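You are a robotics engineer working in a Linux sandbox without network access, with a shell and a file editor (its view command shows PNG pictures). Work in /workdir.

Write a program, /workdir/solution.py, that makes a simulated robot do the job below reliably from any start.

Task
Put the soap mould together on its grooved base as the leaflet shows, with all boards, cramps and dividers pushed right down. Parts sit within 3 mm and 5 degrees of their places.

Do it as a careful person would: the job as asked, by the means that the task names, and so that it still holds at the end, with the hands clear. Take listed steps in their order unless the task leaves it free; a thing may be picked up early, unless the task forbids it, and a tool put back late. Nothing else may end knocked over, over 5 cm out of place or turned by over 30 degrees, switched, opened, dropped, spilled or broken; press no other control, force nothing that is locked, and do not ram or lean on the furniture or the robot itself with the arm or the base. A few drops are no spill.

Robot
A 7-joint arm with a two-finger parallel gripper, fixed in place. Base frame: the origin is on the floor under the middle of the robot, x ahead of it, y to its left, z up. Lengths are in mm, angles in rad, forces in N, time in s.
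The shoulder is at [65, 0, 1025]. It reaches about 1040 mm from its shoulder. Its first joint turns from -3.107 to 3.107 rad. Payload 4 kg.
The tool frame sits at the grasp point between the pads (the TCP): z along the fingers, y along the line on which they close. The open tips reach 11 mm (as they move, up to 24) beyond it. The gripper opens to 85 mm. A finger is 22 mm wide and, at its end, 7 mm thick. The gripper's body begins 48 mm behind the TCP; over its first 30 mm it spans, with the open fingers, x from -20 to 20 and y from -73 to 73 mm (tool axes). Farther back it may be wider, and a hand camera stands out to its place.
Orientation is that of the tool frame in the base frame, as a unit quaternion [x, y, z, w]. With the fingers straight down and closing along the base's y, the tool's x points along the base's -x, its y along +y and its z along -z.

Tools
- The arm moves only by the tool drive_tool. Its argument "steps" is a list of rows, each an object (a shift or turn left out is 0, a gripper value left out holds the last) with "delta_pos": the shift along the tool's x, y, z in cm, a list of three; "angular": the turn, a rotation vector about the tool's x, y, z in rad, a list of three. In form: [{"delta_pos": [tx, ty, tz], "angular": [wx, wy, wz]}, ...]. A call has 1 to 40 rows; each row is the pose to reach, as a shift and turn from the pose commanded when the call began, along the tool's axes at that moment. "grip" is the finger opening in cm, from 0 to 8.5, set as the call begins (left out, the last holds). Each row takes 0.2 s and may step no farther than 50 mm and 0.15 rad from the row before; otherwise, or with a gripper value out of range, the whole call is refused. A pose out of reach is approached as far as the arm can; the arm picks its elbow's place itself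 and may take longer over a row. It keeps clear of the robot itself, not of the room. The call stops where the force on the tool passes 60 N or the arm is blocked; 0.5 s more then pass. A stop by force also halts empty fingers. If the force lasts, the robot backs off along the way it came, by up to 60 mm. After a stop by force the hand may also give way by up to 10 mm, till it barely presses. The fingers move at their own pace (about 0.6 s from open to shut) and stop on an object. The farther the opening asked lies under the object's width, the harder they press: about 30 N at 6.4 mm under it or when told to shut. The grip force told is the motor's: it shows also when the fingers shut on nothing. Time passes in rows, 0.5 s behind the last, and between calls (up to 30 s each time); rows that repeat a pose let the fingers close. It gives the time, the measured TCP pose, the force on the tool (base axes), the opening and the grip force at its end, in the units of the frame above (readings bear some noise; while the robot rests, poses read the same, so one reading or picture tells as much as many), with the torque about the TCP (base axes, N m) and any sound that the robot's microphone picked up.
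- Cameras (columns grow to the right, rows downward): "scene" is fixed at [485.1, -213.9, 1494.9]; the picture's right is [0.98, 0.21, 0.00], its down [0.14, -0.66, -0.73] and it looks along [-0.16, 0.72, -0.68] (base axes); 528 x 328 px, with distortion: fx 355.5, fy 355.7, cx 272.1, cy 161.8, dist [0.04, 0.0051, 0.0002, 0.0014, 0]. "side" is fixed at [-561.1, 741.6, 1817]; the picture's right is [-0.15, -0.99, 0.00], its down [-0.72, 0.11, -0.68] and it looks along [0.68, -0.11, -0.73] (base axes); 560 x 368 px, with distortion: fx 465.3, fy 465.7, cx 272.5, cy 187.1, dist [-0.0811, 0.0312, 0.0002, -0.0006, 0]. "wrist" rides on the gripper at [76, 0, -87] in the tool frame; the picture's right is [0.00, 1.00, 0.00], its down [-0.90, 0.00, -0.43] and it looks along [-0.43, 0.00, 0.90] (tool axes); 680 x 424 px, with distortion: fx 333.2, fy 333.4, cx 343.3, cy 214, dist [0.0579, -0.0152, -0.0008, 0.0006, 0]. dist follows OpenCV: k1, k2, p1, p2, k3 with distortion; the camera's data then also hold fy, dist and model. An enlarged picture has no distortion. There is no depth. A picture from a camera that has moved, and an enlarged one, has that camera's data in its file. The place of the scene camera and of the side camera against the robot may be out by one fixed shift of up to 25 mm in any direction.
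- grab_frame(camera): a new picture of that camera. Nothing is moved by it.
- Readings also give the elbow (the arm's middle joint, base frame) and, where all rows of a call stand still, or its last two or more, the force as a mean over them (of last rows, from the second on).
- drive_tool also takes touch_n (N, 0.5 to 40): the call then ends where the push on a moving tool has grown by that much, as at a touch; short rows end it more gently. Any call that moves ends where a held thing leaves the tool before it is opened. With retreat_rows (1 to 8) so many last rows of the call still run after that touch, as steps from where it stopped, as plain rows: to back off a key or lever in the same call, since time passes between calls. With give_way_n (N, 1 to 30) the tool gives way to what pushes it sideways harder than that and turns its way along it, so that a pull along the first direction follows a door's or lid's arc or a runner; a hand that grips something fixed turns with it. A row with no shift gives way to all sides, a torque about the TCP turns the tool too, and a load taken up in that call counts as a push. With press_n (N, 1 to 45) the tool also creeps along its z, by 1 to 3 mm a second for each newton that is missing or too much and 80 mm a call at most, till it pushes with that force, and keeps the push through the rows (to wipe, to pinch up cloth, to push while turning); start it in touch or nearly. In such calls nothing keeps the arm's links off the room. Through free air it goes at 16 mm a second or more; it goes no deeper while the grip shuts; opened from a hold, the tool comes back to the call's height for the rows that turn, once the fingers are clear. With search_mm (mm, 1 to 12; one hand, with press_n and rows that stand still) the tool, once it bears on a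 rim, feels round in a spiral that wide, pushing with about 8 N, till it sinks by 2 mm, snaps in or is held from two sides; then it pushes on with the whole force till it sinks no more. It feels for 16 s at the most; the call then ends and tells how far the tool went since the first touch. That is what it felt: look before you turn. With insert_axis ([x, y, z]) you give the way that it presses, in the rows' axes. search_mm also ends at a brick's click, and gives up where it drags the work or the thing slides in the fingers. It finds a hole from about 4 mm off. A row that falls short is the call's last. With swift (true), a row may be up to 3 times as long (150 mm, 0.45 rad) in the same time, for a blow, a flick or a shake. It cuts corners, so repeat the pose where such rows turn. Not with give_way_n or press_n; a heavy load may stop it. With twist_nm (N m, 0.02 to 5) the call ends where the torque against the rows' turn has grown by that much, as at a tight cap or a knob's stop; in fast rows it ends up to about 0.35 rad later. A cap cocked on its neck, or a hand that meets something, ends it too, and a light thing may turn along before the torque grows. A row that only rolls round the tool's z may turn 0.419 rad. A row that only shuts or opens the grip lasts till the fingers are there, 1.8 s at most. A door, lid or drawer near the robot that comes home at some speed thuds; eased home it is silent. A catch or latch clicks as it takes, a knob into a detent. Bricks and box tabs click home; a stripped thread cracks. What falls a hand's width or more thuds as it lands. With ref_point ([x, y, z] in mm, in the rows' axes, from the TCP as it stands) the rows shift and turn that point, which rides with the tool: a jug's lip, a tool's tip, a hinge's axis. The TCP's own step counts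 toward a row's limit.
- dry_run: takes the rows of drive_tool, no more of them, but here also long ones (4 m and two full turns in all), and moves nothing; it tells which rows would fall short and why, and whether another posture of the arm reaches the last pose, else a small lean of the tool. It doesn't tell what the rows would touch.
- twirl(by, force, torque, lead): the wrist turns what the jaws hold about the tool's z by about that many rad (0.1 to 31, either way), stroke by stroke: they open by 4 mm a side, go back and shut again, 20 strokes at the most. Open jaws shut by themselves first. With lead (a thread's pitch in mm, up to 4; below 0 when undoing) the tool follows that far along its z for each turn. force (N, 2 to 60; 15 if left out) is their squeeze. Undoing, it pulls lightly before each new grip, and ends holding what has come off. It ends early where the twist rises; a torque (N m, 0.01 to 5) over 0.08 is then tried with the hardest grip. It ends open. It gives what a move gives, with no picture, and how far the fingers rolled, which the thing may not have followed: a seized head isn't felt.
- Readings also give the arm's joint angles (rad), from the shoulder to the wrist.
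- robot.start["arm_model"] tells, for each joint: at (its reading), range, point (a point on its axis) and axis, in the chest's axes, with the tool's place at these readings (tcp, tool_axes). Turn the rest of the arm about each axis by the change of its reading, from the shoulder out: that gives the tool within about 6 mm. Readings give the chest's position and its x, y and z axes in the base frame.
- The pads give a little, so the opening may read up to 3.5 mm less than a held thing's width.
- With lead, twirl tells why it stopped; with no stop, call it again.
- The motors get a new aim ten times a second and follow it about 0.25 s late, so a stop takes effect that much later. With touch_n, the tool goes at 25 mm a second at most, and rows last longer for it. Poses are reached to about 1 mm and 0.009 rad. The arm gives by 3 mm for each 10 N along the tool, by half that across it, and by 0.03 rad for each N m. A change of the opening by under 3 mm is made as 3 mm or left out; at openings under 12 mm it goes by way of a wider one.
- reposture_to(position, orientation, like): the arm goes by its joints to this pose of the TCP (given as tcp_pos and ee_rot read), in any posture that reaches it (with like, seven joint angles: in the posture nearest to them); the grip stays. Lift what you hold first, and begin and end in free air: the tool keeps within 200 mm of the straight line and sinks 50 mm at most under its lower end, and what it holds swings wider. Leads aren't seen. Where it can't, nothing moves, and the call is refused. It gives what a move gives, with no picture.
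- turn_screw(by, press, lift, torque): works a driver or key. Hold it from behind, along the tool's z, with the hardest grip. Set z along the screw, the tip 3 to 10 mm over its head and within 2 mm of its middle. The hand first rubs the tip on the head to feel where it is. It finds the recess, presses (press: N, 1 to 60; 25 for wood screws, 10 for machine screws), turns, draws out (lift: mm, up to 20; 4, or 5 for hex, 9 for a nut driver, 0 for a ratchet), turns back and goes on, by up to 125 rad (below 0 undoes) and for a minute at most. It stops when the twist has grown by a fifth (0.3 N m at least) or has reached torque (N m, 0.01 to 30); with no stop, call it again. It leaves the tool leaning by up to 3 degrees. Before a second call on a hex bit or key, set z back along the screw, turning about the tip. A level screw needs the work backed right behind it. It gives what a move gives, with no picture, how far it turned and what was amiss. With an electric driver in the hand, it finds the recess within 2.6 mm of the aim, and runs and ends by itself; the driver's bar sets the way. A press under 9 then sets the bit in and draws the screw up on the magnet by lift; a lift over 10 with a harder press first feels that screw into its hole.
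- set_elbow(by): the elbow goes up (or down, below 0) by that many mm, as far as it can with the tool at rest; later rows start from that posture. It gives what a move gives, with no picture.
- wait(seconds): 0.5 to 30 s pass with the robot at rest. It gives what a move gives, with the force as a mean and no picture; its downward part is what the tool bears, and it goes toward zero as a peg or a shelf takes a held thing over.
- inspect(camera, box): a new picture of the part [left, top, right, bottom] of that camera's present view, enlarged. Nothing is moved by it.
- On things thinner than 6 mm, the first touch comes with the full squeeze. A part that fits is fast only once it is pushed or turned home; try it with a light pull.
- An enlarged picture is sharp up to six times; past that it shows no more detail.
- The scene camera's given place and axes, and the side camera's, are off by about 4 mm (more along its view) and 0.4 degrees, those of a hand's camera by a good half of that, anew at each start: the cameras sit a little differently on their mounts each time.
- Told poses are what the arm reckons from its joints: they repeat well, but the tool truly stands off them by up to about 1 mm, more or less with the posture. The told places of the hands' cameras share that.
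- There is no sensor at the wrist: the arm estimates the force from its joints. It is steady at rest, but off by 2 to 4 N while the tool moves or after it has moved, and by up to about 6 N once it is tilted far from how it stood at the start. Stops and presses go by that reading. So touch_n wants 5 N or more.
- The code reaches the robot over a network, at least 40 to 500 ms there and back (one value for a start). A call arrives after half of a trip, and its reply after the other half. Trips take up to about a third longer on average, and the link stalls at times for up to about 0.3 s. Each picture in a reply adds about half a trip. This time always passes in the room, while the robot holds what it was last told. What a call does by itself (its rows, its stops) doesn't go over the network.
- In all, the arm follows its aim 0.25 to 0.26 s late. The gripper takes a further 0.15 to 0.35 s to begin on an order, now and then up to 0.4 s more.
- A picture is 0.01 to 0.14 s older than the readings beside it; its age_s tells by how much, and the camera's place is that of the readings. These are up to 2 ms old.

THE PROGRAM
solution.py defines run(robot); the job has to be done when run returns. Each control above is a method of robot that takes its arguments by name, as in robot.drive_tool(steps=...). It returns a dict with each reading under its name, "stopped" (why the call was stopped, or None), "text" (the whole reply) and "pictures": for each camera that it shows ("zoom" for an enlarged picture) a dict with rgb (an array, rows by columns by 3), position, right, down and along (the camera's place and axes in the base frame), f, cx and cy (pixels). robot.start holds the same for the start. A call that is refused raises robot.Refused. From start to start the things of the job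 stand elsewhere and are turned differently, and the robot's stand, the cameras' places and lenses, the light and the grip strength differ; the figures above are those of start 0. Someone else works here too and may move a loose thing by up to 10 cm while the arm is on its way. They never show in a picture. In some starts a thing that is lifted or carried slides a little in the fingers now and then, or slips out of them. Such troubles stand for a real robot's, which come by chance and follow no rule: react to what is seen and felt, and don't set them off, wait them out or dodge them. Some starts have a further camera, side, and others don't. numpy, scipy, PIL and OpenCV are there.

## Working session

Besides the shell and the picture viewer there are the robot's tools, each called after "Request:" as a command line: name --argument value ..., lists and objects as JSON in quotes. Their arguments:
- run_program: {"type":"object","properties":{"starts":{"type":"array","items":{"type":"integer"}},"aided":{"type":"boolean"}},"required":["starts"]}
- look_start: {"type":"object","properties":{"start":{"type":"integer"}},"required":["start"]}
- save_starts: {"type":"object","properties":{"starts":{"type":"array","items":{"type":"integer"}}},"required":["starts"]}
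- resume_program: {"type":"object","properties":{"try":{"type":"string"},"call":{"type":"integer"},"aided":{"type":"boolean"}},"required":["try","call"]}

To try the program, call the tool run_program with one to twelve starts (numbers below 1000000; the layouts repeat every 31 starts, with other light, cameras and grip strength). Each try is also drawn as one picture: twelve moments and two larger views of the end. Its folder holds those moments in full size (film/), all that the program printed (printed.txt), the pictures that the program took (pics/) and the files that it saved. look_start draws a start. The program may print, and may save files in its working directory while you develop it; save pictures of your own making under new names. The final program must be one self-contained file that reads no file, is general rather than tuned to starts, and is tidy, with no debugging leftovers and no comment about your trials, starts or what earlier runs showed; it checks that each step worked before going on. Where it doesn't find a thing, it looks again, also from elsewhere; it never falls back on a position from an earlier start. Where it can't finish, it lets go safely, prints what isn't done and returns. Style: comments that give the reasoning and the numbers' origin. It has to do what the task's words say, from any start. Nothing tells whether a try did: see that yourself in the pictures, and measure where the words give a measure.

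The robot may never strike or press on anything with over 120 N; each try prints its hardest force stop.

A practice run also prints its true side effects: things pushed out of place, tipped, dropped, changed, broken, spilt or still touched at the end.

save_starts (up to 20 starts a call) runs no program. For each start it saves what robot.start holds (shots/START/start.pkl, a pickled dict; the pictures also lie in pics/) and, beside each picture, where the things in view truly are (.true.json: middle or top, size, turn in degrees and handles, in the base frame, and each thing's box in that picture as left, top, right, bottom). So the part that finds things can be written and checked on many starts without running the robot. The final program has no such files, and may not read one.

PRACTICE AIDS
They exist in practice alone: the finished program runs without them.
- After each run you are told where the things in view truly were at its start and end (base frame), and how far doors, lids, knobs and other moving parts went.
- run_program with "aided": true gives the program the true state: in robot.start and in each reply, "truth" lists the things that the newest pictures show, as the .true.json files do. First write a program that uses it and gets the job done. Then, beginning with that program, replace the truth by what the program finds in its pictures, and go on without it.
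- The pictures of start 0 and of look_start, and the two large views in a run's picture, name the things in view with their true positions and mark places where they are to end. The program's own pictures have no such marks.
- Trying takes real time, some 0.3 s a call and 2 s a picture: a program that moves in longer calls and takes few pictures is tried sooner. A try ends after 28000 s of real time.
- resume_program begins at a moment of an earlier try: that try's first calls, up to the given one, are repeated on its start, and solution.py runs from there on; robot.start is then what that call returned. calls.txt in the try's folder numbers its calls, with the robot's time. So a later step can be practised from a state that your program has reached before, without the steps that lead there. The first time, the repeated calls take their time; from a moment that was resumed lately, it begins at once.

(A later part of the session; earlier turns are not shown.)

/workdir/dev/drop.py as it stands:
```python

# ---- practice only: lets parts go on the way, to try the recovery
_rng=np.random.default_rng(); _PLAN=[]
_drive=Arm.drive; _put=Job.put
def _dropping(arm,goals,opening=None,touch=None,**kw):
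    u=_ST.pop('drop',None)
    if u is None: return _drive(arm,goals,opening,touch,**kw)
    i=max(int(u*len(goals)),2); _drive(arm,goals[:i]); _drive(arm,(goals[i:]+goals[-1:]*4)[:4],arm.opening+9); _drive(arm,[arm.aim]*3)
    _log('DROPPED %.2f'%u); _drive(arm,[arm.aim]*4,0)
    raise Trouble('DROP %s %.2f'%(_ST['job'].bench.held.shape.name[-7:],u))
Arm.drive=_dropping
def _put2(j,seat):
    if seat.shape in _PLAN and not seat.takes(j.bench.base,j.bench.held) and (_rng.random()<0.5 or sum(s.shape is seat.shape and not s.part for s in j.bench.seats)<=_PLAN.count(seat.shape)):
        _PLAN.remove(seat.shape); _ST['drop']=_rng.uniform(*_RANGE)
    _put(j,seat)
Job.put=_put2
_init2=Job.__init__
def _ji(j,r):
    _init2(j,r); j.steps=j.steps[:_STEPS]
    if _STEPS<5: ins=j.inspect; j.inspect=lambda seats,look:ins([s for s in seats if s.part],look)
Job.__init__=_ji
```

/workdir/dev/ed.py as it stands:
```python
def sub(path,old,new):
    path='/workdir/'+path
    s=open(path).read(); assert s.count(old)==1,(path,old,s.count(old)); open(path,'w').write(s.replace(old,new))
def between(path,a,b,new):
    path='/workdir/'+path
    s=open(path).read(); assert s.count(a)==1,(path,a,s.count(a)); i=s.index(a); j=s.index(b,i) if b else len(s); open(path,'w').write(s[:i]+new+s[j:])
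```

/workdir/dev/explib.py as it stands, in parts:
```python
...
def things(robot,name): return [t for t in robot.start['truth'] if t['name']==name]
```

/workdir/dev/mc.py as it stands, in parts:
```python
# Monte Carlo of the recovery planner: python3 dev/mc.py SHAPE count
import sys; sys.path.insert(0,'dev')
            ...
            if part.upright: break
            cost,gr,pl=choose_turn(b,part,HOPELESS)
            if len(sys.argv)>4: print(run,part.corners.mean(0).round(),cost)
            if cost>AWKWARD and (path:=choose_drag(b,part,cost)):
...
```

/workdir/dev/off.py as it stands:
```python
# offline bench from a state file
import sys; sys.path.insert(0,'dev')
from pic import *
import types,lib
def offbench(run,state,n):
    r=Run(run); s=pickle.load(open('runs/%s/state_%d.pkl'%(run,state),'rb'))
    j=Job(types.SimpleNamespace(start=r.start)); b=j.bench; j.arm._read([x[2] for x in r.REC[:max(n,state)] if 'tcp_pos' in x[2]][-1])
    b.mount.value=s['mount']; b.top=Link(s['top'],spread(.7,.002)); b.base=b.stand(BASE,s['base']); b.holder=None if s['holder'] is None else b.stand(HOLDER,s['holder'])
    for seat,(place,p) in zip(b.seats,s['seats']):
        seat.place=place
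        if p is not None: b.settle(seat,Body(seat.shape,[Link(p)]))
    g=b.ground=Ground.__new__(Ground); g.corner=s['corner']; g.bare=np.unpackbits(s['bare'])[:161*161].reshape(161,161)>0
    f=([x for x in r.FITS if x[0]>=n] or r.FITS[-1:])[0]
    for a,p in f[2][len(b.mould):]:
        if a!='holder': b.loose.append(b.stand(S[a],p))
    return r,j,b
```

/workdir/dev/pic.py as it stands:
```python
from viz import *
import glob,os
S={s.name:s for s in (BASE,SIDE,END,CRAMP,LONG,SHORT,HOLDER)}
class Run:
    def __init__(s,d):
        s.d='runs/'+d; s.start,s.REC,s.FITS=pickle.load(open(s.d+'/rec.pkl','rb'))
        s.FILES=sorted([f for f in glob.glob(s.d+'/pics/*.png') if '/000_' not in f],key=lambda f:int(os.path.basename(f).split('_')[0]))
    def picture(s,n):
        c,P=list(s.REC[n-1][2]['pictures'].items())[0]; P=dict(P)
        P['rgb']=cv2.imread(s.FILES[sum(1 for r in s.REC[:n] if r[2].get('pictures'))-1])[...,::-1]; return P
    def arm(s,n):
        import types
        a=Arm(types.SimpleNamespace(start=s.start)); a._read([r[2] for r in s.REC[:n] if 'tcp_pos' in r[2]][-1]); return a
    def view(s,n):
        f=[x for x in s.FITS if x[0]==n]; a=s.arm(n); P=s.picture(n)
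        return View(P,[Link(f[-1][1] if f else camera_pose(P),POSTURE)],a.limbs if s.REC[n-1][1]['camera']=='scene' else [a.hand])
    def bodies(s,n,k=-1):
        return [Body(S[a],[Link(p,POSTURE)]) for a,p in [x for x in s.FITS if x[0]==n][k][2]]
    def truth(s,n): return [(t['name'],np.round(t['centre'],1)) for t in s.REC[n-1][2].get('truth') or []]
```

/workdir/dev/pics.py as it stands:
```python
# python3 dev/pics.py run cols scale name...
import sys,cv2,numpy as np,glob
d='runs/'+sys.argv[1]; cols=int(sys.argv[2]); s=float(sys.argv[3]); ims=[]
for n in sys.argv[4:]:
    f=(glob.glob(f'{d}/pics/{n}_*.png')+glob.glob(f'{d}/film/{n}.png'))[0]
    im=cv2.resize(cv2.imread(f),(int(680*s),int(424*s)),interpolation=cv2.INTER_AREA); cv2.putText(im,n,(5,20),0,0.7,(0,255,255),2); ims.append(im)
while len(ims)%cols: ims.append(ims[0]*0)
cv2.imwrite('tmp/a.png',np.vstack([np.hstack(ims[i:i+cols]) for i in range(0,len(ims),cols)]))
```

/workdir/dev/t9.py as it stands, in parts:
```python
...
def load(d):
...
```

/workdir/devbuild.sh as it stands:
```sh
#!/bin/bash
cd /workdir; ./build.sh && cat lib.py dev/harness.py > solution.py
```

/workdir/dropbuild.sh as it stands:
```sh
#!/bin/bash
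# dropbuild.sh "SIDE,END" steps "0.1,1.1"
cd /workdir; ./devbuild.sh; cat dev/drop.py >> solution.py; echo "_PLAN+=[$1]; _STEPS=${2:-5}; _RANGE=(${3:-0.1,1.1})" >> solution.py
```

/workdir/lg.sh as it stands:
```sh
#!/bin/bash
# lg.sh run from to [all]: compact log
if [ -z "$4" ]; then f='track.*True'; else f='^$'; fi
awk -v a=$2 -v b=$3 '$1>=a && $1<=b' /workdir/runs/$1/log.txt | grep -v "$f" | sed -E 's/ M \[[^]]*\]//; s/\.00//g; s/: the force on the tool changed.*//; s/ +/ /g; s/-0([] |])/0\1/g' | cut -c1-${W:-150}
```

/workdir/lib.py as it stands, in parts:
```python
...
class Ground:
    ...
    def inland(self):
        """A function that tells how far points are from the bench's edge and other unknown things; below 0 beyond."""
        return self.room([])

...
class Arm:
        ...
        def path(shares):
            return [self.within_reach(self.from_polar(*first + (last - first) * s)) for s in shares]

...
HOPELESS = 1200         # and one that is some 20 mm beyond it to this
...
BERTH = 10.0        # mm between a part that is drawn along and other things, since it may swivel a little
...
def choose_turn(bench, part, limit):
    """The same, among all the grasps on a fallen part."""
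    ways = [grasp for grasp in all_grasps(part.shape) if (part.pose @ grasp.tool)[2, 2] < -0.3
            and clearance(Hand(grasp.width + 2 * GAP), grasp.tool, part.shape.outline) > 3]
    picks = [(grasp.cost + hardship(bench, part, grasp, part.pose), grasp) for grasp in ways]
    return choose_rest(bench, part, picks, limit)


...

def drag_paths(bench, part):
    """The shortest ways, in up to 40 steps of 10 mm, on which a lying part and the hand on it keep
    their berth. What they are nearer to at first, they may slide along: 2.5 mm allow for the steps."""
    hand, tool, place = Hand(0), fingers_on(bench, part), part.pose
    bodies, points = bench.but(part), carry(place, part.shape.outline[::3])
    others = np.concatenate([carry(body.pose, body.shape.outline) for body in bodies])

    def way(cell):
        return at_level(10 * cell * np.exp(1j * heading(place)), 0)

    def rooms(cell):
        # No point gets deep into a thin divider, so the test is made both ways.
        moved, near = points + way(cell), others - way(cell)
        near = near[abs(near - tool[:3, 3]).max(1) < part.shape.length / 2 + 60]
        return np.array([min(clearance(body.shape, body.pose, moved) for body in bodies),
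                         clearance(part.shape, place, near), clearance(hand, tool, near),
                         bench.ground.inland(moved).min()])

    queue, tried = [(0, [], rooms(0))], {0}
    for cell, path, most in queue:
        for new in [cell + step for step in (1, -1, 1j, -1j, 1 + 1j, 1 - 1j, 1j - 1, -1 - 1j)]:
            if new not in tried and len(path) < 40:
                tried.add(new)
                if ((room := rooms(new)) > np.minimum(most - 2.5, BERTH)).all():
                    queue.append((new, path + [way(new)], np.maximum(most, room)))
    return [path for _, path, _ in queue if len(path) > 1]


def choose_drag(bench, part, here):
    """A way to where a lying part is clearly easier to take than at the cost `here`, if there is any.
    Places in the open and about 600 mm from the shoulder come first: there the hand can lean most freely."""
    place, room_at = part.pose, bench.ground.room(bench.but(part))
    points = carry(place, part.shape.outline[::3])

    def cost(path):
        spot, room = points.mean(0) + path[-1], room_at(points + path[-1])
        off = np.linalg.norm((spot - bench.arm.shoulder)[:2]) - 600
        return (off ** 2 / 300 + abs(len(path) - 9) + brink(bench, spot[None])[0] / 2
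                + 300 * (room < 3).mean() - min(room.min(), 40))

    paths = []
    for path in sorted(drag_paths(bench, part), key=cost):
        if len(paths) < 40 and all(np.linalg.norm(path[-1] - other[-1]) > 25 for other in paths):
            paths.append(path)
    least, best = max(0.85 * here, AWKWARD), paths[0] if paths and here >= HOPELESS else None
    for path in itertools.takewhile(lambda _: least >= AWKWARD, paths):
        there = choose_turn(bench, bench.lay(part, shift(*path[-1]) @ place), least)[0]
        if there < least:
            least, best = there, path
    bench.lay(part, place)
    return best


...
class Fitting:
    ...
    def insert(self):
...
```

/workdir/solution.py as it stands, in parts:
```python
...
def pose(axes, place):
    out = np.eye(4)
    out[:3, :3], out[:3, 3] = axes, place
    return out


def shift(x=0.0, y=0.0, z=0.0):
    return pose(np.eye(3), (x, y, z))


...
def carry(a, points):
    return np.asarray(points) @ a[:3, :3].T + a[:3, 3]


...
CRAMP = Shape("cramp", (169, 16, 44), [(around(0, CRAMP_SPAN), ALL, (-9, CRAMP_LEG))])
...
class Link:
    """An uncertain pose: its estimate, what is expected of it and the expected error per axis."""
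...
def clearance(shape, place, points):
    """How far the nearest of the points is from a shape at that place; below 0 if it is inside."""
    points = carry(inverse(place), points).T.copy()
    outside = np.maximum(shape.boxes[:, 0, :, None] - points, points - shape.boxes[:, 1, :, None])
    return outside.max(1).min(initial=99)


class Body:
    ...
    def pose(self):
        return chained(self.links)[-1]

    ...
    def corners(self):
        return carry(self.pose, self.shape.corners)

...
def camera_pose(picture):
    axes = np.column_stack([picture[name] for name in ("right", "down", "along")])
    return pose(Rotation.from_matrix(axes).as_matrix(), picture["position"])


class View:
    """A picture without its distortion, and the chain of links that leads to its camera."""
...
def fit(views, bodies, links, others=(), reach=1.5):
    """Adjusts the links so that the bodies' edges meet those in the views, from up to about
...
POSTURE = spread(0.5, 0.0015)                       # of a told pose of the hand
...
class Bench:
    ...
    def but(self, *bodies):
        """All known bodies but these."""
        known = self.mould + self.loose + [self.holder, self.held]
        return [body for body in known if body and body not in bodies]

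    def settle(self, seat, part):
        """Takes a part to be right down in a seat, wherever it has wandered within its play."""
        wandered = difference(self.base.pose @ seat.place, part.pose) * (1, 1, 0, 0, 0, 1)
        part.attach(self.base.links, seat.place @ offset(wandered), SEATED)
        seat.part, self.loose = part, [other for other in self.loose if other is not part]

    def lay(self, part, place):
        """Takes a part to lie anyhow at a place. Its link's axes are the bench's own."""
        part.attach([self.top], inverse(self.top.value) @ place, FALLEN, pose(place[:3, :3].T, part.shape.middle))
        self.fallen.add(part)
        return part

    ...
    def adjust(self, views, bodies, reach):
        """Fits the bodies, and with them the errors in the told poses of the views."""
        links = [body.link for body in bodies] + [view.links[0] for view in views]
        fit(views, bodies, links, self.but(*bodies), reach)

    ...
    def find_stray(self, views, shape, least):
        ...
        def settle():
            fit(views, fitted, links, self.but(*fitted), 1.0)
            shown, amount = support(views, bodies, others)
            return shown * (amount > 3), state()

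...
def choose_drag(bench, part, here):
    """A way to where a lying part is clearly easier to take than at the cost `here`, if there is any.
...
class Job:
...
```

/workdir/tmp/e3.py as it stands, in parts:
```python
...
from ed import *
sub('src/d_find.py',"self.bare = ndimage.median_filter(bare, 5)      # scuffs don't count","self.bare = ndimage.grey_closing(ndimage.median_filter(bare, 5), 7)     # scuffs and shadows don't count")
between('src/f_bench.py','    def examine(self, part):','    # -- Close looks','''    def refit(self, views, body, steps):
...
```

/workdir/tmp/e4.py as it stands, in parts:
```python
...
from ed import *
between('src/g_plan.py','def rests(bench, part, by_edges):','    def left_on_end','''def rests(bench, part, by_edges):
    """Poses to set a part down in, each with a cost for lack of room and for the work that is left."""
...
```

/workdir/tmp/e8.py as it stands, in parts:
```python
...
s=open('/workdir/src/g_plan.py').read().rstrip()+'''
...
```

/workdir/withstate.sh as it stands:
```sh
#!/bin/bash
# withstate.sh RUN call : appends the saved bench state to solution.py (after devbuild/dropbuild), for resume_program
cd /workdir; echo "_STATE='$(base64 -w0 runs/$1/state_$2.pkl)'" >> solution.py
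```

```bash
cd /workdir && python3 - <<'EOF'
import sys; sys.path.insert(0,'dev')
from ed import *
sub('dev/mc.py',"            cost,gr,pl=choose_turn(b,part,HOPELESS)\n","            cost,gr,pl=(HOPELESS,None,None) if os.environ.get('FORCE') and not seq else choose_turn(b,part,HOPELESS)\n")
EOF
export FORCE=1 HARD=1 OMP_NUM_THREADS=1 OPENBLAS_NUM_THREADS=1 && (LIBDIR=/workdir/tmp/old timeout 570 bash -c 'for s in CRAMP SIDE END LONG SHORT; do python3 dev/mc.py $s 14 6; done' > tmp/mc_old.txt 2>&1 & timeout 570 bash -c 'for s in CRAMP SIDE END LONG SHORT; do python3 dev/mc.py $s 14 6; done' > tmp/mc_new.txt 2>&1; wait); echo OLD; cat tmp/mc_old.txt; echo; echo NEW; cat tmp/mc_new.txt
```

```text
OLD
dEU/4s <HIT -8 -14>dEU/4s <HIT 7 -7>dEU/3s dEU/3s <HIT -7 -13>dEU/3s dEU/3s dEU/3s dEU/3s <HIT -5 19>dEU/3s dEU/4s dEU/3s <HIT 0 -14>dEU/3s dEU/4s dEU/3s 
dEU/5s dEU/4s dEU/4s dEU/4s dEU/4s dEU/4s <HIT -6 8>dEU/5s dEU/4s <HIT -3 1>dEU/10s dEU/4s dEU/4s dEU/11s 
dEU/5s dEU/5s dEU/5s dEU/5s dEU/5s dEU/5s dEU/5s dEU/5s dEU/5s dEU/6s dEU/4s dEU/5s dEU/5s dEU/4s 
dEU/4s dFEU(2 2 d554 y-2.6)/4s dFEU(4 2 d589 y-2.7)/5s dEU/4s dEU/3s dEU/4s dEU/4s ddddddd(13 3 d762 y-1.7)/243s 
<HIT -0 -4>dEU/4s dFEU(1 10 d498 y-3.0)/4s dEU/3s dEU/3s dEU/3s <HIT -1 -8>dEU/3s dFEU(6 10 d406 y2.8)/4s dEU/3s dEU/3s dEU/3s dEU/3s dEU/3s dFEU(12 10 d619 y-2.7)/4s dFEU(13 3 d727 y0.2)/4s 

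NEW
dEU/4s dEU/3s dEU/4s dEU/3s dEU/3s dEU/4s dEU/4s dEU/4s dEU/4s dEU/4s dEU/3s dEU/4s dEU/4s dEU/3s 
dEU/5s dEU/5s dEU/4s dEU/4s dEU/4s X(6 10 d670 y-0.6)/0s dEU/4s dEU/5s d743EU(9 10 d681 y-0.4)/5s dEU/4s dEU/5s ddddddd(12 10 d625 y-0.5)/25s 
dEU/5s dEU/5s dEU/5s dEU/5s dEU/6s dEU/5s dEU/6s dEU/5s dEU/5s dEU/6s X(10 0 d574 y-2.8)/0s dEU/5s dEU/5s dEU/5s 
dEU/5s dEU/3s dFEU(4 2 d589 y-2.7)/4s dEU/4s dEU/4s dEU/4s dEU/4s ddddddd(13 3 d762 y-1.7)/185s 
dEU/4s dFEU(1 10 d498 y-3.0)/5s dEU/3s dEU/3s dEU/4s X(5 15 d711 y-3.0)/0s dFEU(6 10 d406 y2.8)/4s dEU/3s dFEU(8 12 d502 y0.5)/4s dEU/3s dEU/4s dEU/3s dFEU(12 10 d619 y-2.7)/5s dFEU(13 3 d727 y0.2)/5s 
```

```bash
cd /workdir && python3 -c "
import cv2,numpy as np
ims=[cv2.resize(cv2.imread('tmp/mc_%s.png'%n),None,fx=1.6,fy=1.6) for n in ('SIDE_6','SIDE_9','SIDE_12','END_10','LONG_13','SHORT_5')]
cv2.imwrite('tmp/a.png',np.vstack([np.hstack(ims[:3]),np.hstack(ims[3:])]))"
```

```text
(no output)
```

View /workdir/tmp/a.png

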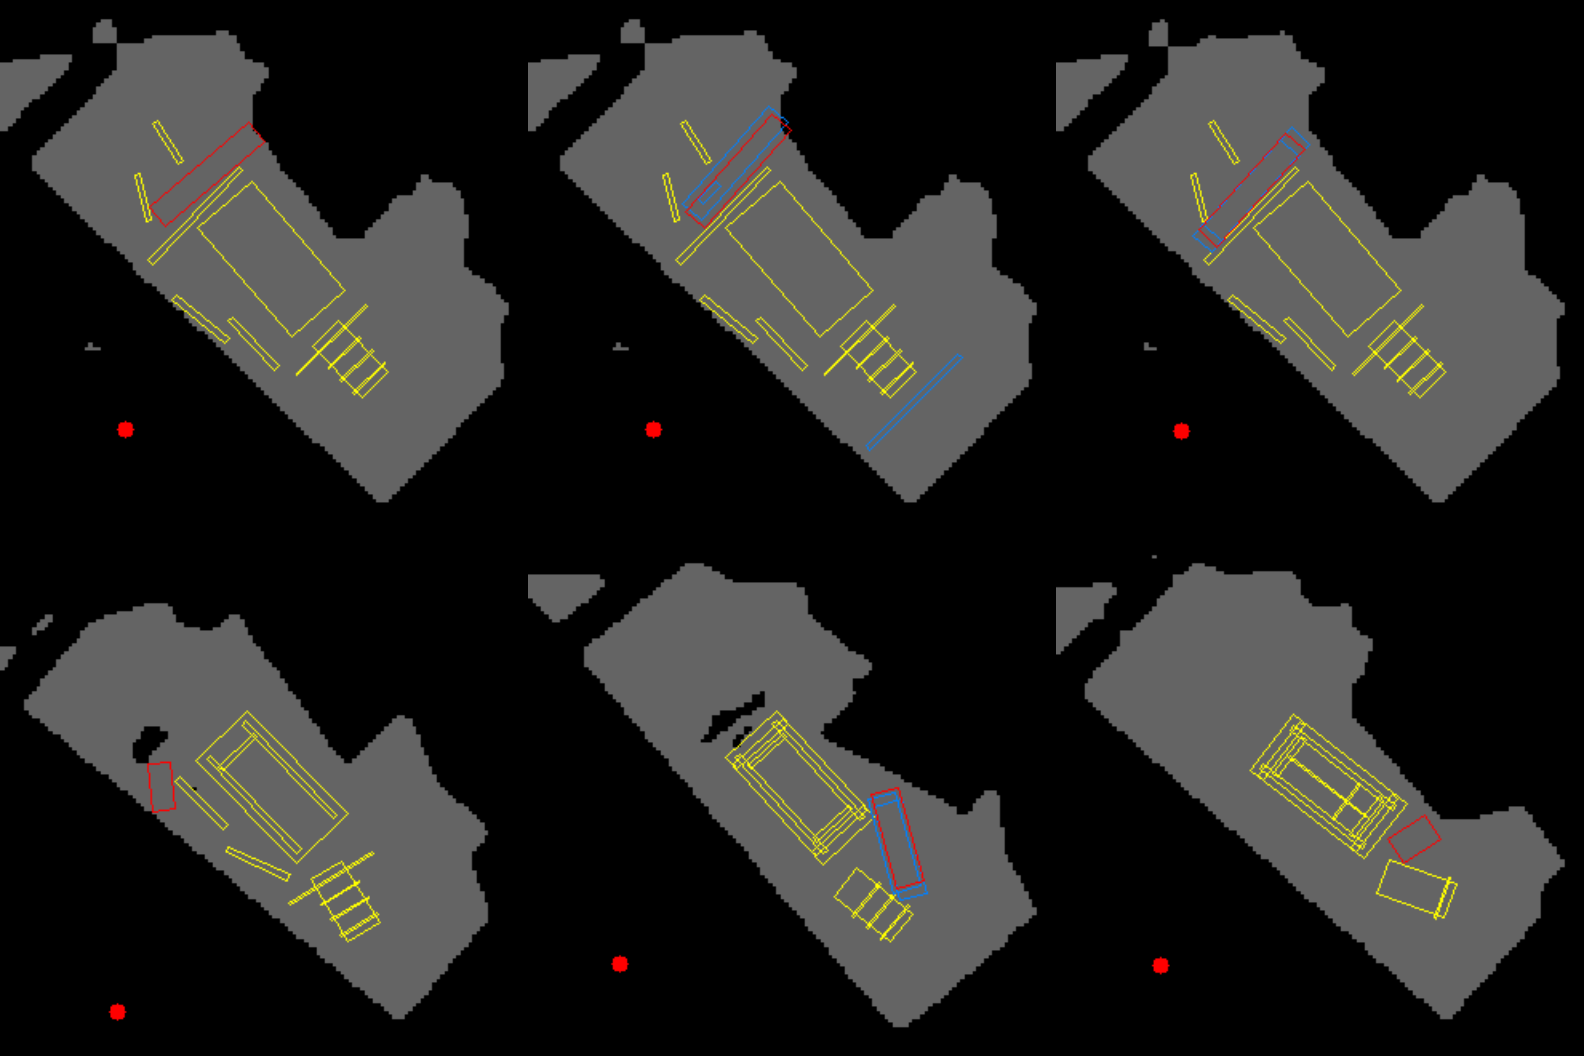

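```bash
cd /workdir && python3 - <<'EOF'
import sys; sys.path.insert(0,'dev')
from ed import *
sub('src/g_plan.py','def drag_paths(bench, part):','def drag_paths(bench, part, berth):')
sub('src/g_plan.py','''keep
    their berth. What they are nearer to at first, they may slide along: 2.5 mm allow for the steps."""''','''keep that
    far off all other things. What they are nearer to at first, they may slide along, within 2.5 mm."""''')
sub('src/g_plan.py','np.minimum(most - 2.5, BERTH)','np.minimum(most - 2.5, berth)')
sub('src/g_plan.py','bench.ground.inland(moved).min()])','bench.ground.inland(moved).min() + 10])    # shadows widen the unknown things by so much')
sub('src/g_plan.py','''    paths = []
    for path in sorted(drag_paths(bench, part), key=cost):
''','''    paths = []      # ways that just graze things are for a part that is hemmed in
    for path in itertools.chain(*(sorted(drag_paths(bench, part, berth), key=cost) for berth in (BERTH, -2))):
''')
sub('src/d_find.py','''"""A function that tells how far points are from the bench's edge and other unknown things; below 0 beyond."""''','''"""A function that tells how far points are from the bench's edge and from unknown things; beyond, below 0."""''')
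EOF
./build.sh; awk 'length>120' lib.py
export FORCE=1 HARD=1 OMP_NUM_THREADS=1 OPENBLAS_NUM_THREADS=1 && (timeout 570 bash -c 'for s in CRAMP SIDE; do python3 dev/mc.py $s 14 6; done' > tmp/mc_a.txt 2>&1 & timeout 570 bash -c 'for s in END SHORT; do python3 dev/mc.py $s 14 6; done;  python3 dev/mc.py LONG 13 6' > tmp/mc_new.txt 2>&1; wait); cat tmp/mc_a.txt; cat tmp/mc_new.txt; ./devbuild.sh
```

```text
dEU/4s dEU/4s dEU/5s dEU/4s dEU/3s dEU/4s dEU/4s dEU/4s dEU/4s dEU/4s dEU/3s dEU/4s dEU/4s dEU/4s 
dEU/5s dEU/5s dEU/4s dEU/4s dEU/4s X(6 10 d670 y-0.6)/0s dEU/4s dEU/5s d740EU(9 10 d681 y-0.4)/13s dEU/4s dEU/5s dEU/10s 
dEU/6s dEU/6s dEU/6s dEU/6s dEU/6s dEU/6s dEU/6s dEU/6s dEU/6s dEU/6s dEU/5s dEU/6s dEU/6s dEU/6s 
dEU/5s dFEU(1 10 d498 y-3.0)/5s dEU/4s dEU/4s dEU/4s dEU/4s dFEU(6 10 d406 y2.8)/5s dEU/4s dFEU(8 12 d502 y0.5)/5s dEU/4s dEU/4s dEU/4s dFEU(12 10 d619 y-2.7)/5s dFEU(13 3 d727 y0.2)/5s 
dEU/5s dEU/3s dFEU(4 2 d589 y-2.7)/4s dEU/3s dEU/4s dEU/4s dEU/4s 
```

Request:
run_program --starts '[206]'

```text
start 206: the program ran to its end; ended at 870 s after 650 calls; force stops 0; side effects: none; picture: runs/053_start206/film.png
truly, at the start (base frame, mm): grooved mould base middle [318.0, 541.0, 750.0], turned -37.0 degrees; long mould side middle [103.0, 626.0, 770.0], turned 48.0 degrees; short mould end middle [63.0, 849.0, 766.0], turned -51.0 degrees; dark wooden cramp middle [273.0, 328.0, 761.0], turned -119.0 degrees; long mould side middle [62.0, 670.0, 770.0], turned 57.0 degrees; short mould end middle [-61.0, 691.0, 766.0], turned 147.0 degrees; dark wooden cramp middle [150.0, 487.0, 761.0], turned 40.0 degrees; long white divider middle [482.0, 309.0, 782.0], turned 73.0 degrees; short white divider middle [525.0, 296.0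, 782.0], turned -17.0 degrees; short white divider middle [568.0, 283.0, 782.0], turned -17.0 degrees; short white divider middle [611.0, 270.0, 782.0], turned -17.0 degrees; divider holder middle [546.0, 289.0, 754.0], turned -17.0 degrees; leaflet middle [551.0, 713.0, 871.0], turned -55.0 degrees
truly, at the end (base frame, mm): grooved mould base middle [318.0, 541.0, 750.0], turned -37.0 degrees; long mould side middle [355.0, 591.0, 785.0], turned 143.0 degrees; short mould end middle [220.0, 615.0, 788.0], turned -36.0 degrees; dark wooden cramp middle [437.0, 454.0, 806.0], turned 144.0 degrees; long mould side middle [281.0, 491.0, 785.0], turned -36.0 degrees; short mould end middle [417.0, 468.0, 788.0], turned 144.0 degrees; dark wooden cramp middle [200.0, 629.0, 806.0], turned -36.0 degrees; long white divider middle [318.0, 542.0, 796.0], turned -37.0 degrees; short white divider middle [271.0, 577.0, 796.0], turned -37.0 degrees; short white divider middle [318.0, 541.0, 796.0], turned -37.0 degrees; short white divider middle [366.0, 506.0, 796.0], turned 143.0 degrees; divider holder middle [546.0, 289.0, 754.0], turned -17.0 degrees; leaflet middle [551.0, 713.0, 871.0], turned -55.0 degrees
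real 931 s ['37:row 6: held thing left tool; commanded p', '109:ng side@15', '138:row 8: held thing left tool; commanded p', '272:row 13: held thing left tool; commanded ', '312:down0', '338:down2']
```

```bash
cd /workdir && ls runs/053_start206/*.pkl && python3 -c "
import pickle,glob
for f in sorted(glob.glob('runs/053_start206/state_*.pkl')):
    s=pickle.load(open(f,'rb')); print(f,[None if p is None else p[:2,3].round().tolist() for _,p in s['seats']])
"; n=$(ls runs/053_start206/state_27*.pkl | head -1 | sed 's/.*state_//; s/.pkl//'); ./devbuild.sh && ./withstate.sh 053_start206 $n
```

```text
runs/053_start206/ground.pkl
runs/053_start206/rec.pkl
runs/053_start206/state_140.pkl
runs/053_start206/state_274.pkl
runs/053_start206/state_39.pkl
runs/053_start206/state_140.pkl [[355.0, 591.0], [282.0, 491.0], None, None, None, None, None, None, None, None]
runs/053_start206/state_274.pkl [[354.0, 591.0], [280.0, 491.0], [219.0, 615.0], [416.0, 467.0], [199.0, 628.0], None, None, None, None, None]
runs/053_start206/state_39.pkl [None, None, None, None, None, None, None, None, None, None]
```

Request:
resume_program --try "052_start206" --call 221

```text
start 206: the program ran to its end; ended at 652 s after 305 calls; force stops 0; side effects: none; picture: runs/054_start206/film.png
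truly, at the start (base frame, mm): grooved mould base middle [318.0, 541.0, 750.0], turned -37.0 degrees; long mould side middle [103.0, 626.0, 770.0], turned 48.0 degrees; short mould end middle [63.0, 849.0, 766.0], turned -51.0 degrees; dark wooden cramp middle [273.0, 328.0, 761.0], turned -119.0 degrees; long mould side middle [62.0, 670.0, 770.0], turned 57.0 degrees; short mould end middle [-61.0, 691.0, 766.0], turned 147.0 degrees; dark wooden cramp middle [150.0, 487.0, 761.0], turned 40.0 degrees; long white divider middle [482.0, 309.0, 782.0], turned 73.0 degrees; short white divider middle [525.0, 296.0, 782.0], turned -17.0 degrees; short white divider middle [568.0, 283.0, 782.0], turned -17.0 degrees; short white divider middle [611.0, 270.0, 782.0], turned -17.0 degrees; divider holder middle [546.0, 289.0, 754.0], turned -17.0 degrees; leaflet middle [551.0, 713.0, 871.0], turned -55.0 degrees
truly, at the end (base frame, mm): grooved mould base middle [318.0, 541.0, 750.0], turned -36.0 degrees; long mould side middle [282.0, 492.0, 785.0], turned -36.0 degrees; short mould end middle [220.0, 615.0, 788.0], turned -37.0 degrees; dark wooden cramp middle [200.0, 629.0, 806.0], turned 144.0 degrees; long mould side middle [355.0, 591.0, 785.0], turned 144.0 degrees; short mould end middle [417.0, 469.0, 788.0], turned 143.0 degrees; dark wooden cramp middle [437.0, 455.0, 806.0], turned 144.0 degrees; long white divider middle [318.0, 542.0, 796.0], turned 143.0 degrees; short white divider middle [270.0, 578.0, 796.0], turned -37.0 degrees; short white divider middle [317.0, 542.0, 796.0], turned 143.0 degrees; short white divider middle [365.0, 507.0, 796.0], turned -36.0 degrees; divider holder middle [546.0, 289.0, 754.0], turned -17.0 degrees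; leaflet middle [551.0, 713.0, 871.0], turned -55.0 degrees
real 413 s
```

```bash
cd /workdir && grep -E "SURVEY|PICK|EXAMINE|DRAG|PUT|TROUBLE" runs/054_start206/log.txt | cut -c1-330 | head -8; head -3 runs/054_start206/log.txt | cut -c1-200; python3 dev/pics.py 054_start206 3 0.6 $(ls runs/054_start206/film | sed 's/.png//')
```

```text
  27  350.1 EXAMINE cramp True [436.5 454.3 805.7] up [-0.  0.  1.] miss None
  27  350.1 SURVEY level 738.5 mount [2.46 1.28 -2.06|-5 6 -2] [('base', [318.0, 541.0, 738.0], 144), ('long divider', [482.0, 308.0, 747.0], 73), ('cramp', [279.0, 379.0, 738.0], -13), ('short divider', [612.0, 270.0, 746.0], -107), ('short divider', [569.0, 282.0, 746.0], 73), ('short divider', [525.0, 296.0, 746.0], -107), ('
  46  373.5 PICK cramp [279.3 379.2 738.3] x 10 pitch 0.00 depth 15 roll 0.00
  56  387.7 PUT cramp [147.0 0.0 45.0]
  88  421.0 PICK long divider [483.5 309.2 747.5] x 0 pitch 0.00 depth 28 roll 0.00
  98  435.2 PUT long divider [0.0 0.0 22.0]
 118  457.9 PICK short divider [568.9 282.4 747.9] x 0 pitch 0.00 depth 25 roll 0.00
 129  477.9 PUT short divider [0.0 0.0 22.0]
   3  302.0     drive [-0.74 0.94 -76.59|0 -0 0]x5  F [-0.3 0.8 -0.5] M [-0.26, 0.15, 0.12] w 0.0 
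   4  308.4     drive [-387.34 54.81 -25.59|451 296 -2005]x20  F [-0.8 1.5 -1.6] M [-0.2, 0.24, 0.21] w 0.0 
   6  311.3     drive [-46.41 201.36 -21.78|-215 -0 451]x8  F [-0.2 1.3 -0.6] M [-0.27, 0.1, -0.02] w 0.0 
```

View /workdir/tmp/a.png

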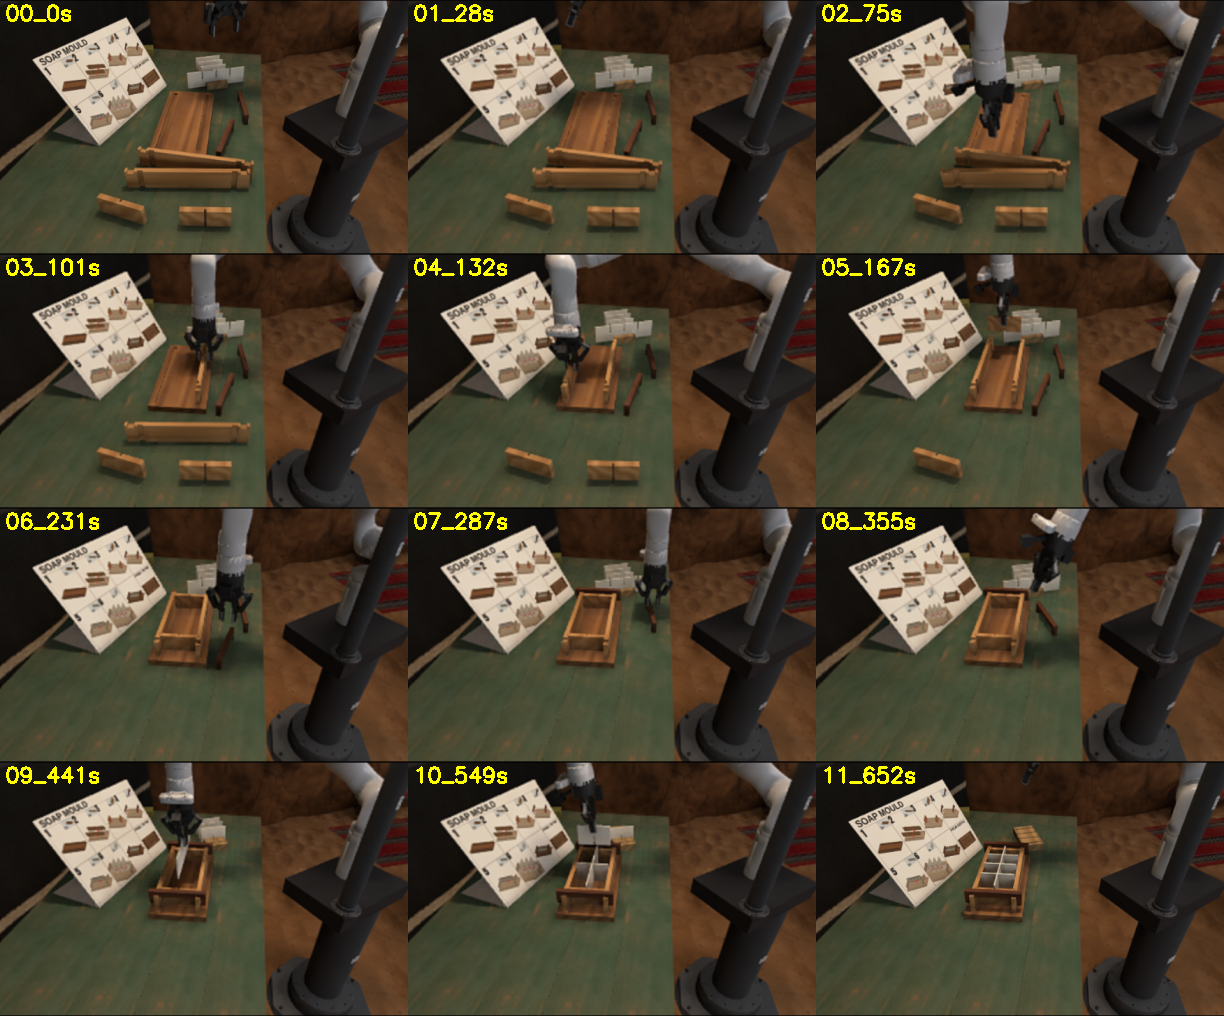

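```bash
cd /workdir && cat > dev/plan206.py <<'EOF'
import sys; sys.path.insert(0,'dev')
from off import *
import json
r,j,b=offbench('053_start206',274,274)
a,c=b.seats[4],b.seats[5]; p=a.part; a.part=None; b.lay(p,b.base.pose@c.place); b.settle(c,p)
b.loose=[x for x in b.loose if x.shape is not CRAMP]
views=[]
for n in ('274_wrist','277_wrist','278_zoom','275_zoom'):
    P=json.load(open('runs/052_start206/pics/%s.json'%n)); P['rgb']=cv2.imread('runs/052_start206/pics/%s.png'%n)[...,::-1]
    views.append(View(P,[Link(camera_pose(P),POSTURE)]))
b.adjust(views,b.mould,4); b.base.link.value=b.base.link.expected; fit(views,b.mould,[v.links[0] for v in views],[],4)
print(b.find_stray(views,CRAMP,0.4)); part=b.loose[-1]; print(part.corners.mean(0),part.pose[2,:3])
cost=choose_turn(b,part,HOPELESS)[0]; path=choose_drag(b,part,cost); print(cost,path and path[-1])
if path:
    O=np.concatenate([carry(x.pose,x.shape.outline) for x in b.but(part)])
    print('least room',min(clearance(CRAMP,part.pose,O-w) for w in path), 'then',choose_turn(b,b.lay(part,shift(*path[-1])@part.pose),HOPELESS)[0])
EOF
LIBDIR=/workdir/tmp/old python3 dev/plan206.py; python3 dev/plan206.py
cat > dev/forcedrag.py <<'EOF'

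# ---- practice only: each part that lies flat is first drawn along
_ct=choose_turn; _tu=Job.turn_up; _DRAGGED=[]
def _tu2(j,part):
    global choose_turn
    def once(b,p,l):
        global choose_turn
        choose_turn=_ct
        return (HOPELESS,*_ct(b,p,l)[1:])
    if abs(part.pose[2,1])>0.98 and part.shape not in _DRAGGED: _DRAGGED.append(part.shape); choose_turn=once
    _tu(j,part)
Job.turn_up=_tu2
EOF
./dropbuild.sh "SIDE,END,CRAMP,SHORT" 5 "0.15,0.5"; cat dev/forcedrag.py >> solution.py
```

```text
True
[308.26288836 383.58018169 745.42671607] [ 6.33764191e-04 -9.99953020e-01 -9.67248362e-03]
674.1199315295534 [ 316.44212147 -254.48847471    0.        ]
least room -7.337280461419027 then 134.4706449112357
True
[308.26288836 383.58018169 745.42671607] [ 6.33764191e-04 -9.99953020e-01 -9.67248362e-03]
674.1199315295534 [-313.41915243  218.55991145    0.        ]
least room 10.20652372616064 then 105.07512464475772
```

Request:
run_program --starts '[20,6,10]'

```text
start 20: the program ran to its end; ended at 1208 s after 858 calls; force stops 0; side effects: none; picture: runs/055_start20/film.png
truly, at the start (base frame, mm): grooved mould base middle [319.0, 541.0, 745.0], turned -37.0 degrees; long mould side middle [103.0, 626.0, 765.0], turned 48.0 degrees; short mould end middle [63.0, 849.0, 762.0], turned -51.0 degrees; dark wooden cramp middle [273.0, 328.0, 756.0], turned -119.0 degrees; long mould side middle [62.0, 670.0, 765.0], turned 57.0 degrees; short mould end middle [-61.0, 691.0, 762.0], turned 147.0 degrees; dark wooden cramp middle [150.0, 487.0, 756.0], turned 40.0 degrees; long white divider middle [482.0, 309.0, 777.0], turned 73.0 degrees; short white divider middle [525.0, 295.0, 777.0], turned -17.0 degrees; short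 white divider middle [568.0, 282.0, 777.0], turned -17.0 degrees; short white divider middle [611.0, 269.0, 777.0], turned -17.0 degrees
truly, at the end (base frame, mm): grooved mould base middle [319.0, 541.0, 745.0], turned -37.0 degrees; long mould side middle [356.0, 591.0, 780.0], turned 143.0 degrees; short mould end middle [221.0, 614.0, 784.0], turned -37.0 degrees; dark wooden cramp middle [201.0, 628.0, 801.0], turned -37.0 degrees; long mould side middle [282.0, 491.0, 780.0], turned -36.0 degrees; short mould end middle [418.0, 468.0, 784.0], turned 144.0 degrees; dark wooden cramp middle [438.0, 453.0, 801.0], turned -37.0 degrees; long white divider middle [319.0, 542.0, 791.0], turned 143.0 degrees; short white divider middle [367.0, 507.0, 791.0], turned 143.0 degrees; short white divider middle [319.0, 541.0, 791.0], turned 143.0 degrees; short white divider middle [272.0, 576.0, 791.0], turned -37.0 degrees; divider holder middle [549.0, 289.0, 749.0], turned -16.0 degrees; leaflet middle [551.0, 713.0, 867.0], turned -55.0 degrees
real 1266 s ['39:DROP ng side 0.19', '128:proud ng side', '177:DROP ort end 0.25', '237:row 10: held thing left tool; commanded ', '310:drag', '353:down0', '354:row 33: held thing left tool; commanded ', '393:down0', '419:down2', '526:DROP divider 0.42', '553:drag', '721:down0', '746:down2', '823:divider@49']

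start 6: the program ran to its end; ended at 1756 s after 958 calls; force stops 0; side effects: none; picture: runs/055_start6/film.png
truly, at the start (base frame, mm): grooved mould base middle [660.0, 180.0, 759.0], turned -87.0 degrees; long mould side middle [650.0, 414.0, 779.0], turned 9.0 degrees; short mould end middle [478.0, 542.0, 775.0], turned 158.0 degrees; dark wooden cramp middle [503.0, 173.0, 770.0], turned 2.0 degrees; long mould side middle [654.0, 468.0, 779.0], turned 7.0 degrees; short mould end middle [634.0, 628.0, 775.0], turned 111.0 degrees; dark wooden cramp middle [532.0, 277.0, 770.0], turned 5.0 degrees; long white divider middle [676.0, -59.0, 791.0], turned 20.0 degrees; short white divider middle [692.0, -101.0, 791.0], turned -70.0 degrees; short white divider middle [707.0, -143.0, 791.0], turned -70.0 degrees; short white divider middle [723.0, -185.0, 791.0], turned -70.0 degrees; divider holder middle [700.0, -122.0, 763.0], turned -70.0 degrees
truly, at the end (base frame, mm): grooved mould base middle [660.0, 180.0, 759.0], turned -87.0 degrees; long mould side middle [722.0, 183.0, 794.0], turned 93.0 degrees; short mould end middle [655.0, 302.0, 797.0], turned -87.0 degrees; dark wooden cramp middle [653.0, 327.0, 815.0], turned 93.0 degrees; long mould side middle [598.0, 177.0, 794.0], turned -87.0 degrees; short mould end middle [667.0, 57.0, 797.0], turned 93.0 degrees; dark wooden cramp middle [668.0, 33.0, 815.0], turned 93.0 degrees; long white divider middle [661.0, 180.0, 805.0], turned 93.0 degrees; short white divider middle [661.0, 180.0, 805.0], turned -87.0 degrees; short white divider middle [658.0, 239.0, 805.0], turned -87.0 degrees; short white divider middle [664.0, 121.0, 805.0], turned -87.0 degrees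; divider holder middle [700.0, -122.0, 763.0], turned -70.0 degrees
real 1671 s ['45:DROP ng side 0.37', '101:drag', '143:down0', '170:down2', '262:DROP ort end 0.28', '364:DROP cramp 0.17', '391:drag', '427:cramp is no longer where it was', '466:down0', '493:down2', '521:row 11: held thing left tool; commanded ', '561:down0', '562:row 6: held thing left tool; commanded p', '602:down0', '628:down2', '742:row 4: held thing left tool; commanded p', '922:divider@49']

start 10: the program ran to its end; ended at 1880 s after 1104 calls; force stops 0; side effects: none; picture: runs/055_start10/film.png
truly, at the start (base frame, mm): grooved mould base middle [425.0, 427.0, 756.0], turned -49.0 degrees; long mould side middle [234.0, 537.0, 776.0], turned 46.0 degrees; short mould end middle [104.0, 583.0, 773.0], turned -167.0 degrees; dark wooden cramp middle [381.0, 217.0, 767.0], turned 44.0 degrees; long mould side middle [193.0, 548.0, 776.0], turned 46.0 degrees; short mould end middle [166.0, 719.0, 773.0], turned -148.0 degrees; dark wooden cramp middle [247.0, 277.0, 767.0], turned 51.0 degrees; long white divider middle [574.0, 226.0, 788.0], turned 45.0 degrees; short white divider middle [606.0, 194.0, 788.0], turned -45.0 degrees; short white divider middle [638.0, 162.0, 788.0], turned -45.0 degrees; short white divider middle [669.0, 130.0, 788.0], turned -45.0 degrees
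truly, at the end (base frame, mm): grooved mould base middle [426.0, 427.0, 756.0], turned -49.0 degrees; long mould side middle [472.0, 468.0, 791.0], turned 131.0 degrees; short mould end middle [346.0, 521.0, 795.0], turned -50.0 degrees; dark wooden cramp middle [330.0, 539.0, 812.0], turned -49.0 degrees; long mould side middle [378.0, 387.0, 791.0], turned -49.0 degrees; short mould end middle [506.0, 334.0, 795.0], turned 130.0 degrees; dark wooden cramp middle [521.0, 316.0, 812.0], turned -49.0 degrees; long white divider middle [426.0, 428.0, 802.0], turned 131.0 degrees; short white divider middle [426.0, 427.0, 802.0], turned -50.0 degrees; short white divider middle [387.0, 472.0, 802.0], turned -50.0 degrees; short white divider middle [464.0, 383.0, 802.0], turned -50.0 degrees; divider holder middle [619.0, 180.0, 760.0], turned -45.0 degrees
real 1884 s ['79:row 7: held thing left tool; commanded p', '169:DROP ort end 0.33', '246:drag', '310:down0', '336:down2', '338:row 18: held thing left tool; commanded ', '397:down0', '424:down2', '480:row 6: held thing left tool; commanded p', '572:drag', '614:down0', '640:down2', '641:row 32: held thing left tool; commanded ', '679:down0', '706:down2', '708:row 5: held thing left tool; commanded p', '747:down0', '775:down2', '997:DROP divider 0.21']
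```

```bash
cd /workdir && for s in 20 6 10; do grep -E "DRAG|EXAMINE" runs/055_start$s/log.txt | grep -A1 DRAG | cut -c1-130; done; W=160 ./lg.sh 055_start6 418 462 all | grep -v " drive" | cut -c1-200
```

```text
 310  446.5 DRAG [277.3 351.4 742.5] [-264.8 219.1 0.0] 34
 340  516.8 EXAMINE cramp True [12.0 570.0 742.0] up [-0.01 -1.    0.01] miss None
--
 553  845.8 DRAG [476.0 318.1 766.1] [153.5 -200.4 0.0] 22
 582  915.7 EXAMINE short divider True [532.1 177.7 734.5] up [-0.  1. -0.] miss None
 101  238.7 DRAG [650.9 418.3 754.1] [-20.0 0.3 0.0] 2
 130  306.9 EXAMINE long side True [631.7 419.0 754.1] up [ 0.   -1.   -0.01] miss None
--
 391  775.9 DRAG [540.0 274.6 755.0] [-39.4 117.2 0.0] 12
 420  845.6 EXAMINE cramp True [501.1 392.0 754.7] up [ 0.01  1.   -0.03] miss None
 246  425.4 DRAG [189.1 595.4 751.4] [-89.3 15.0 0.0] 9
 296  547.6 EXAMINE short end True [107.5 603.1 751.9] up [0. 1. 0.] miss None
--
 572 1071.7 DRAG [402.4 235.0 753.3] [224.4 -243.9 0.0] 33
 601 1145.5 EXAMINE cramp True [627.2 -6.8 753.6] up [-0.  1. -0.] miss None
 420 845.6 EXAMINE cramp True [501.1 392.0 754.7] up [ 0.01 1. -0.03] miss None
 420 845.6 SURVEY level 746.7 mount [-0.82 -0.54 -0.85|2 1 -1] [('base', [660.0, 180.0, 747.0], -87), ('long divider', [677.0, -58.0, 755.0], -160), ('short div
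 420 845.6 PICK cramp [479.2 389.7 755.3] x 45.66666666666666 pitch 0.78 depth 130000000000004 roll 0
 424 859.2 track cramp True 0.73/21 0.64/45 [-0.36 -0.27 -1.27|-4 -29 -1] top[0.14 0.83 -0.17|0 0 -1]
 427 862.7 track cramp False 0.06/24 0.02/29 [0 0 0|0 0 0] top[0.14 0.83 -0.17|0 0 -1]
 427 862.7 TROUBLE the cramp is no longer where it was
 427 862.7 CAUGHT Trouble the cramp is no longer where it was
 453 916.6 EXAMINE cramp True [523.7 483.5 754.4] up [0. 1. 0.01] miss None
 453 916.6 SURVEY level 746.6 mount [-0.82 -0.54 -0.85|2 1 -1] [('base', [660.0, 181.0, 747.0], -87), ('long divider', [677.0, -58.0, 755.0], -160), ('short div
 453 916.6 PICK cramp [501.8 481.4 754.1] x 0.0 pitch 0.78 depth 130000000000004 roll 0
 457 929.8 track cramp True 0.65/25 0.74/44 [-0.20 0.52 -0.52|-1 0 -1] top[0.29 0.03 0.40|1 1 -1]
 460 933.0 track cramp True 0.57/26 0.73/27 [-0.33 -0.12 0.59|-1 6 -1] top[0.86 -0.49 0.57|2 1 -1]
```

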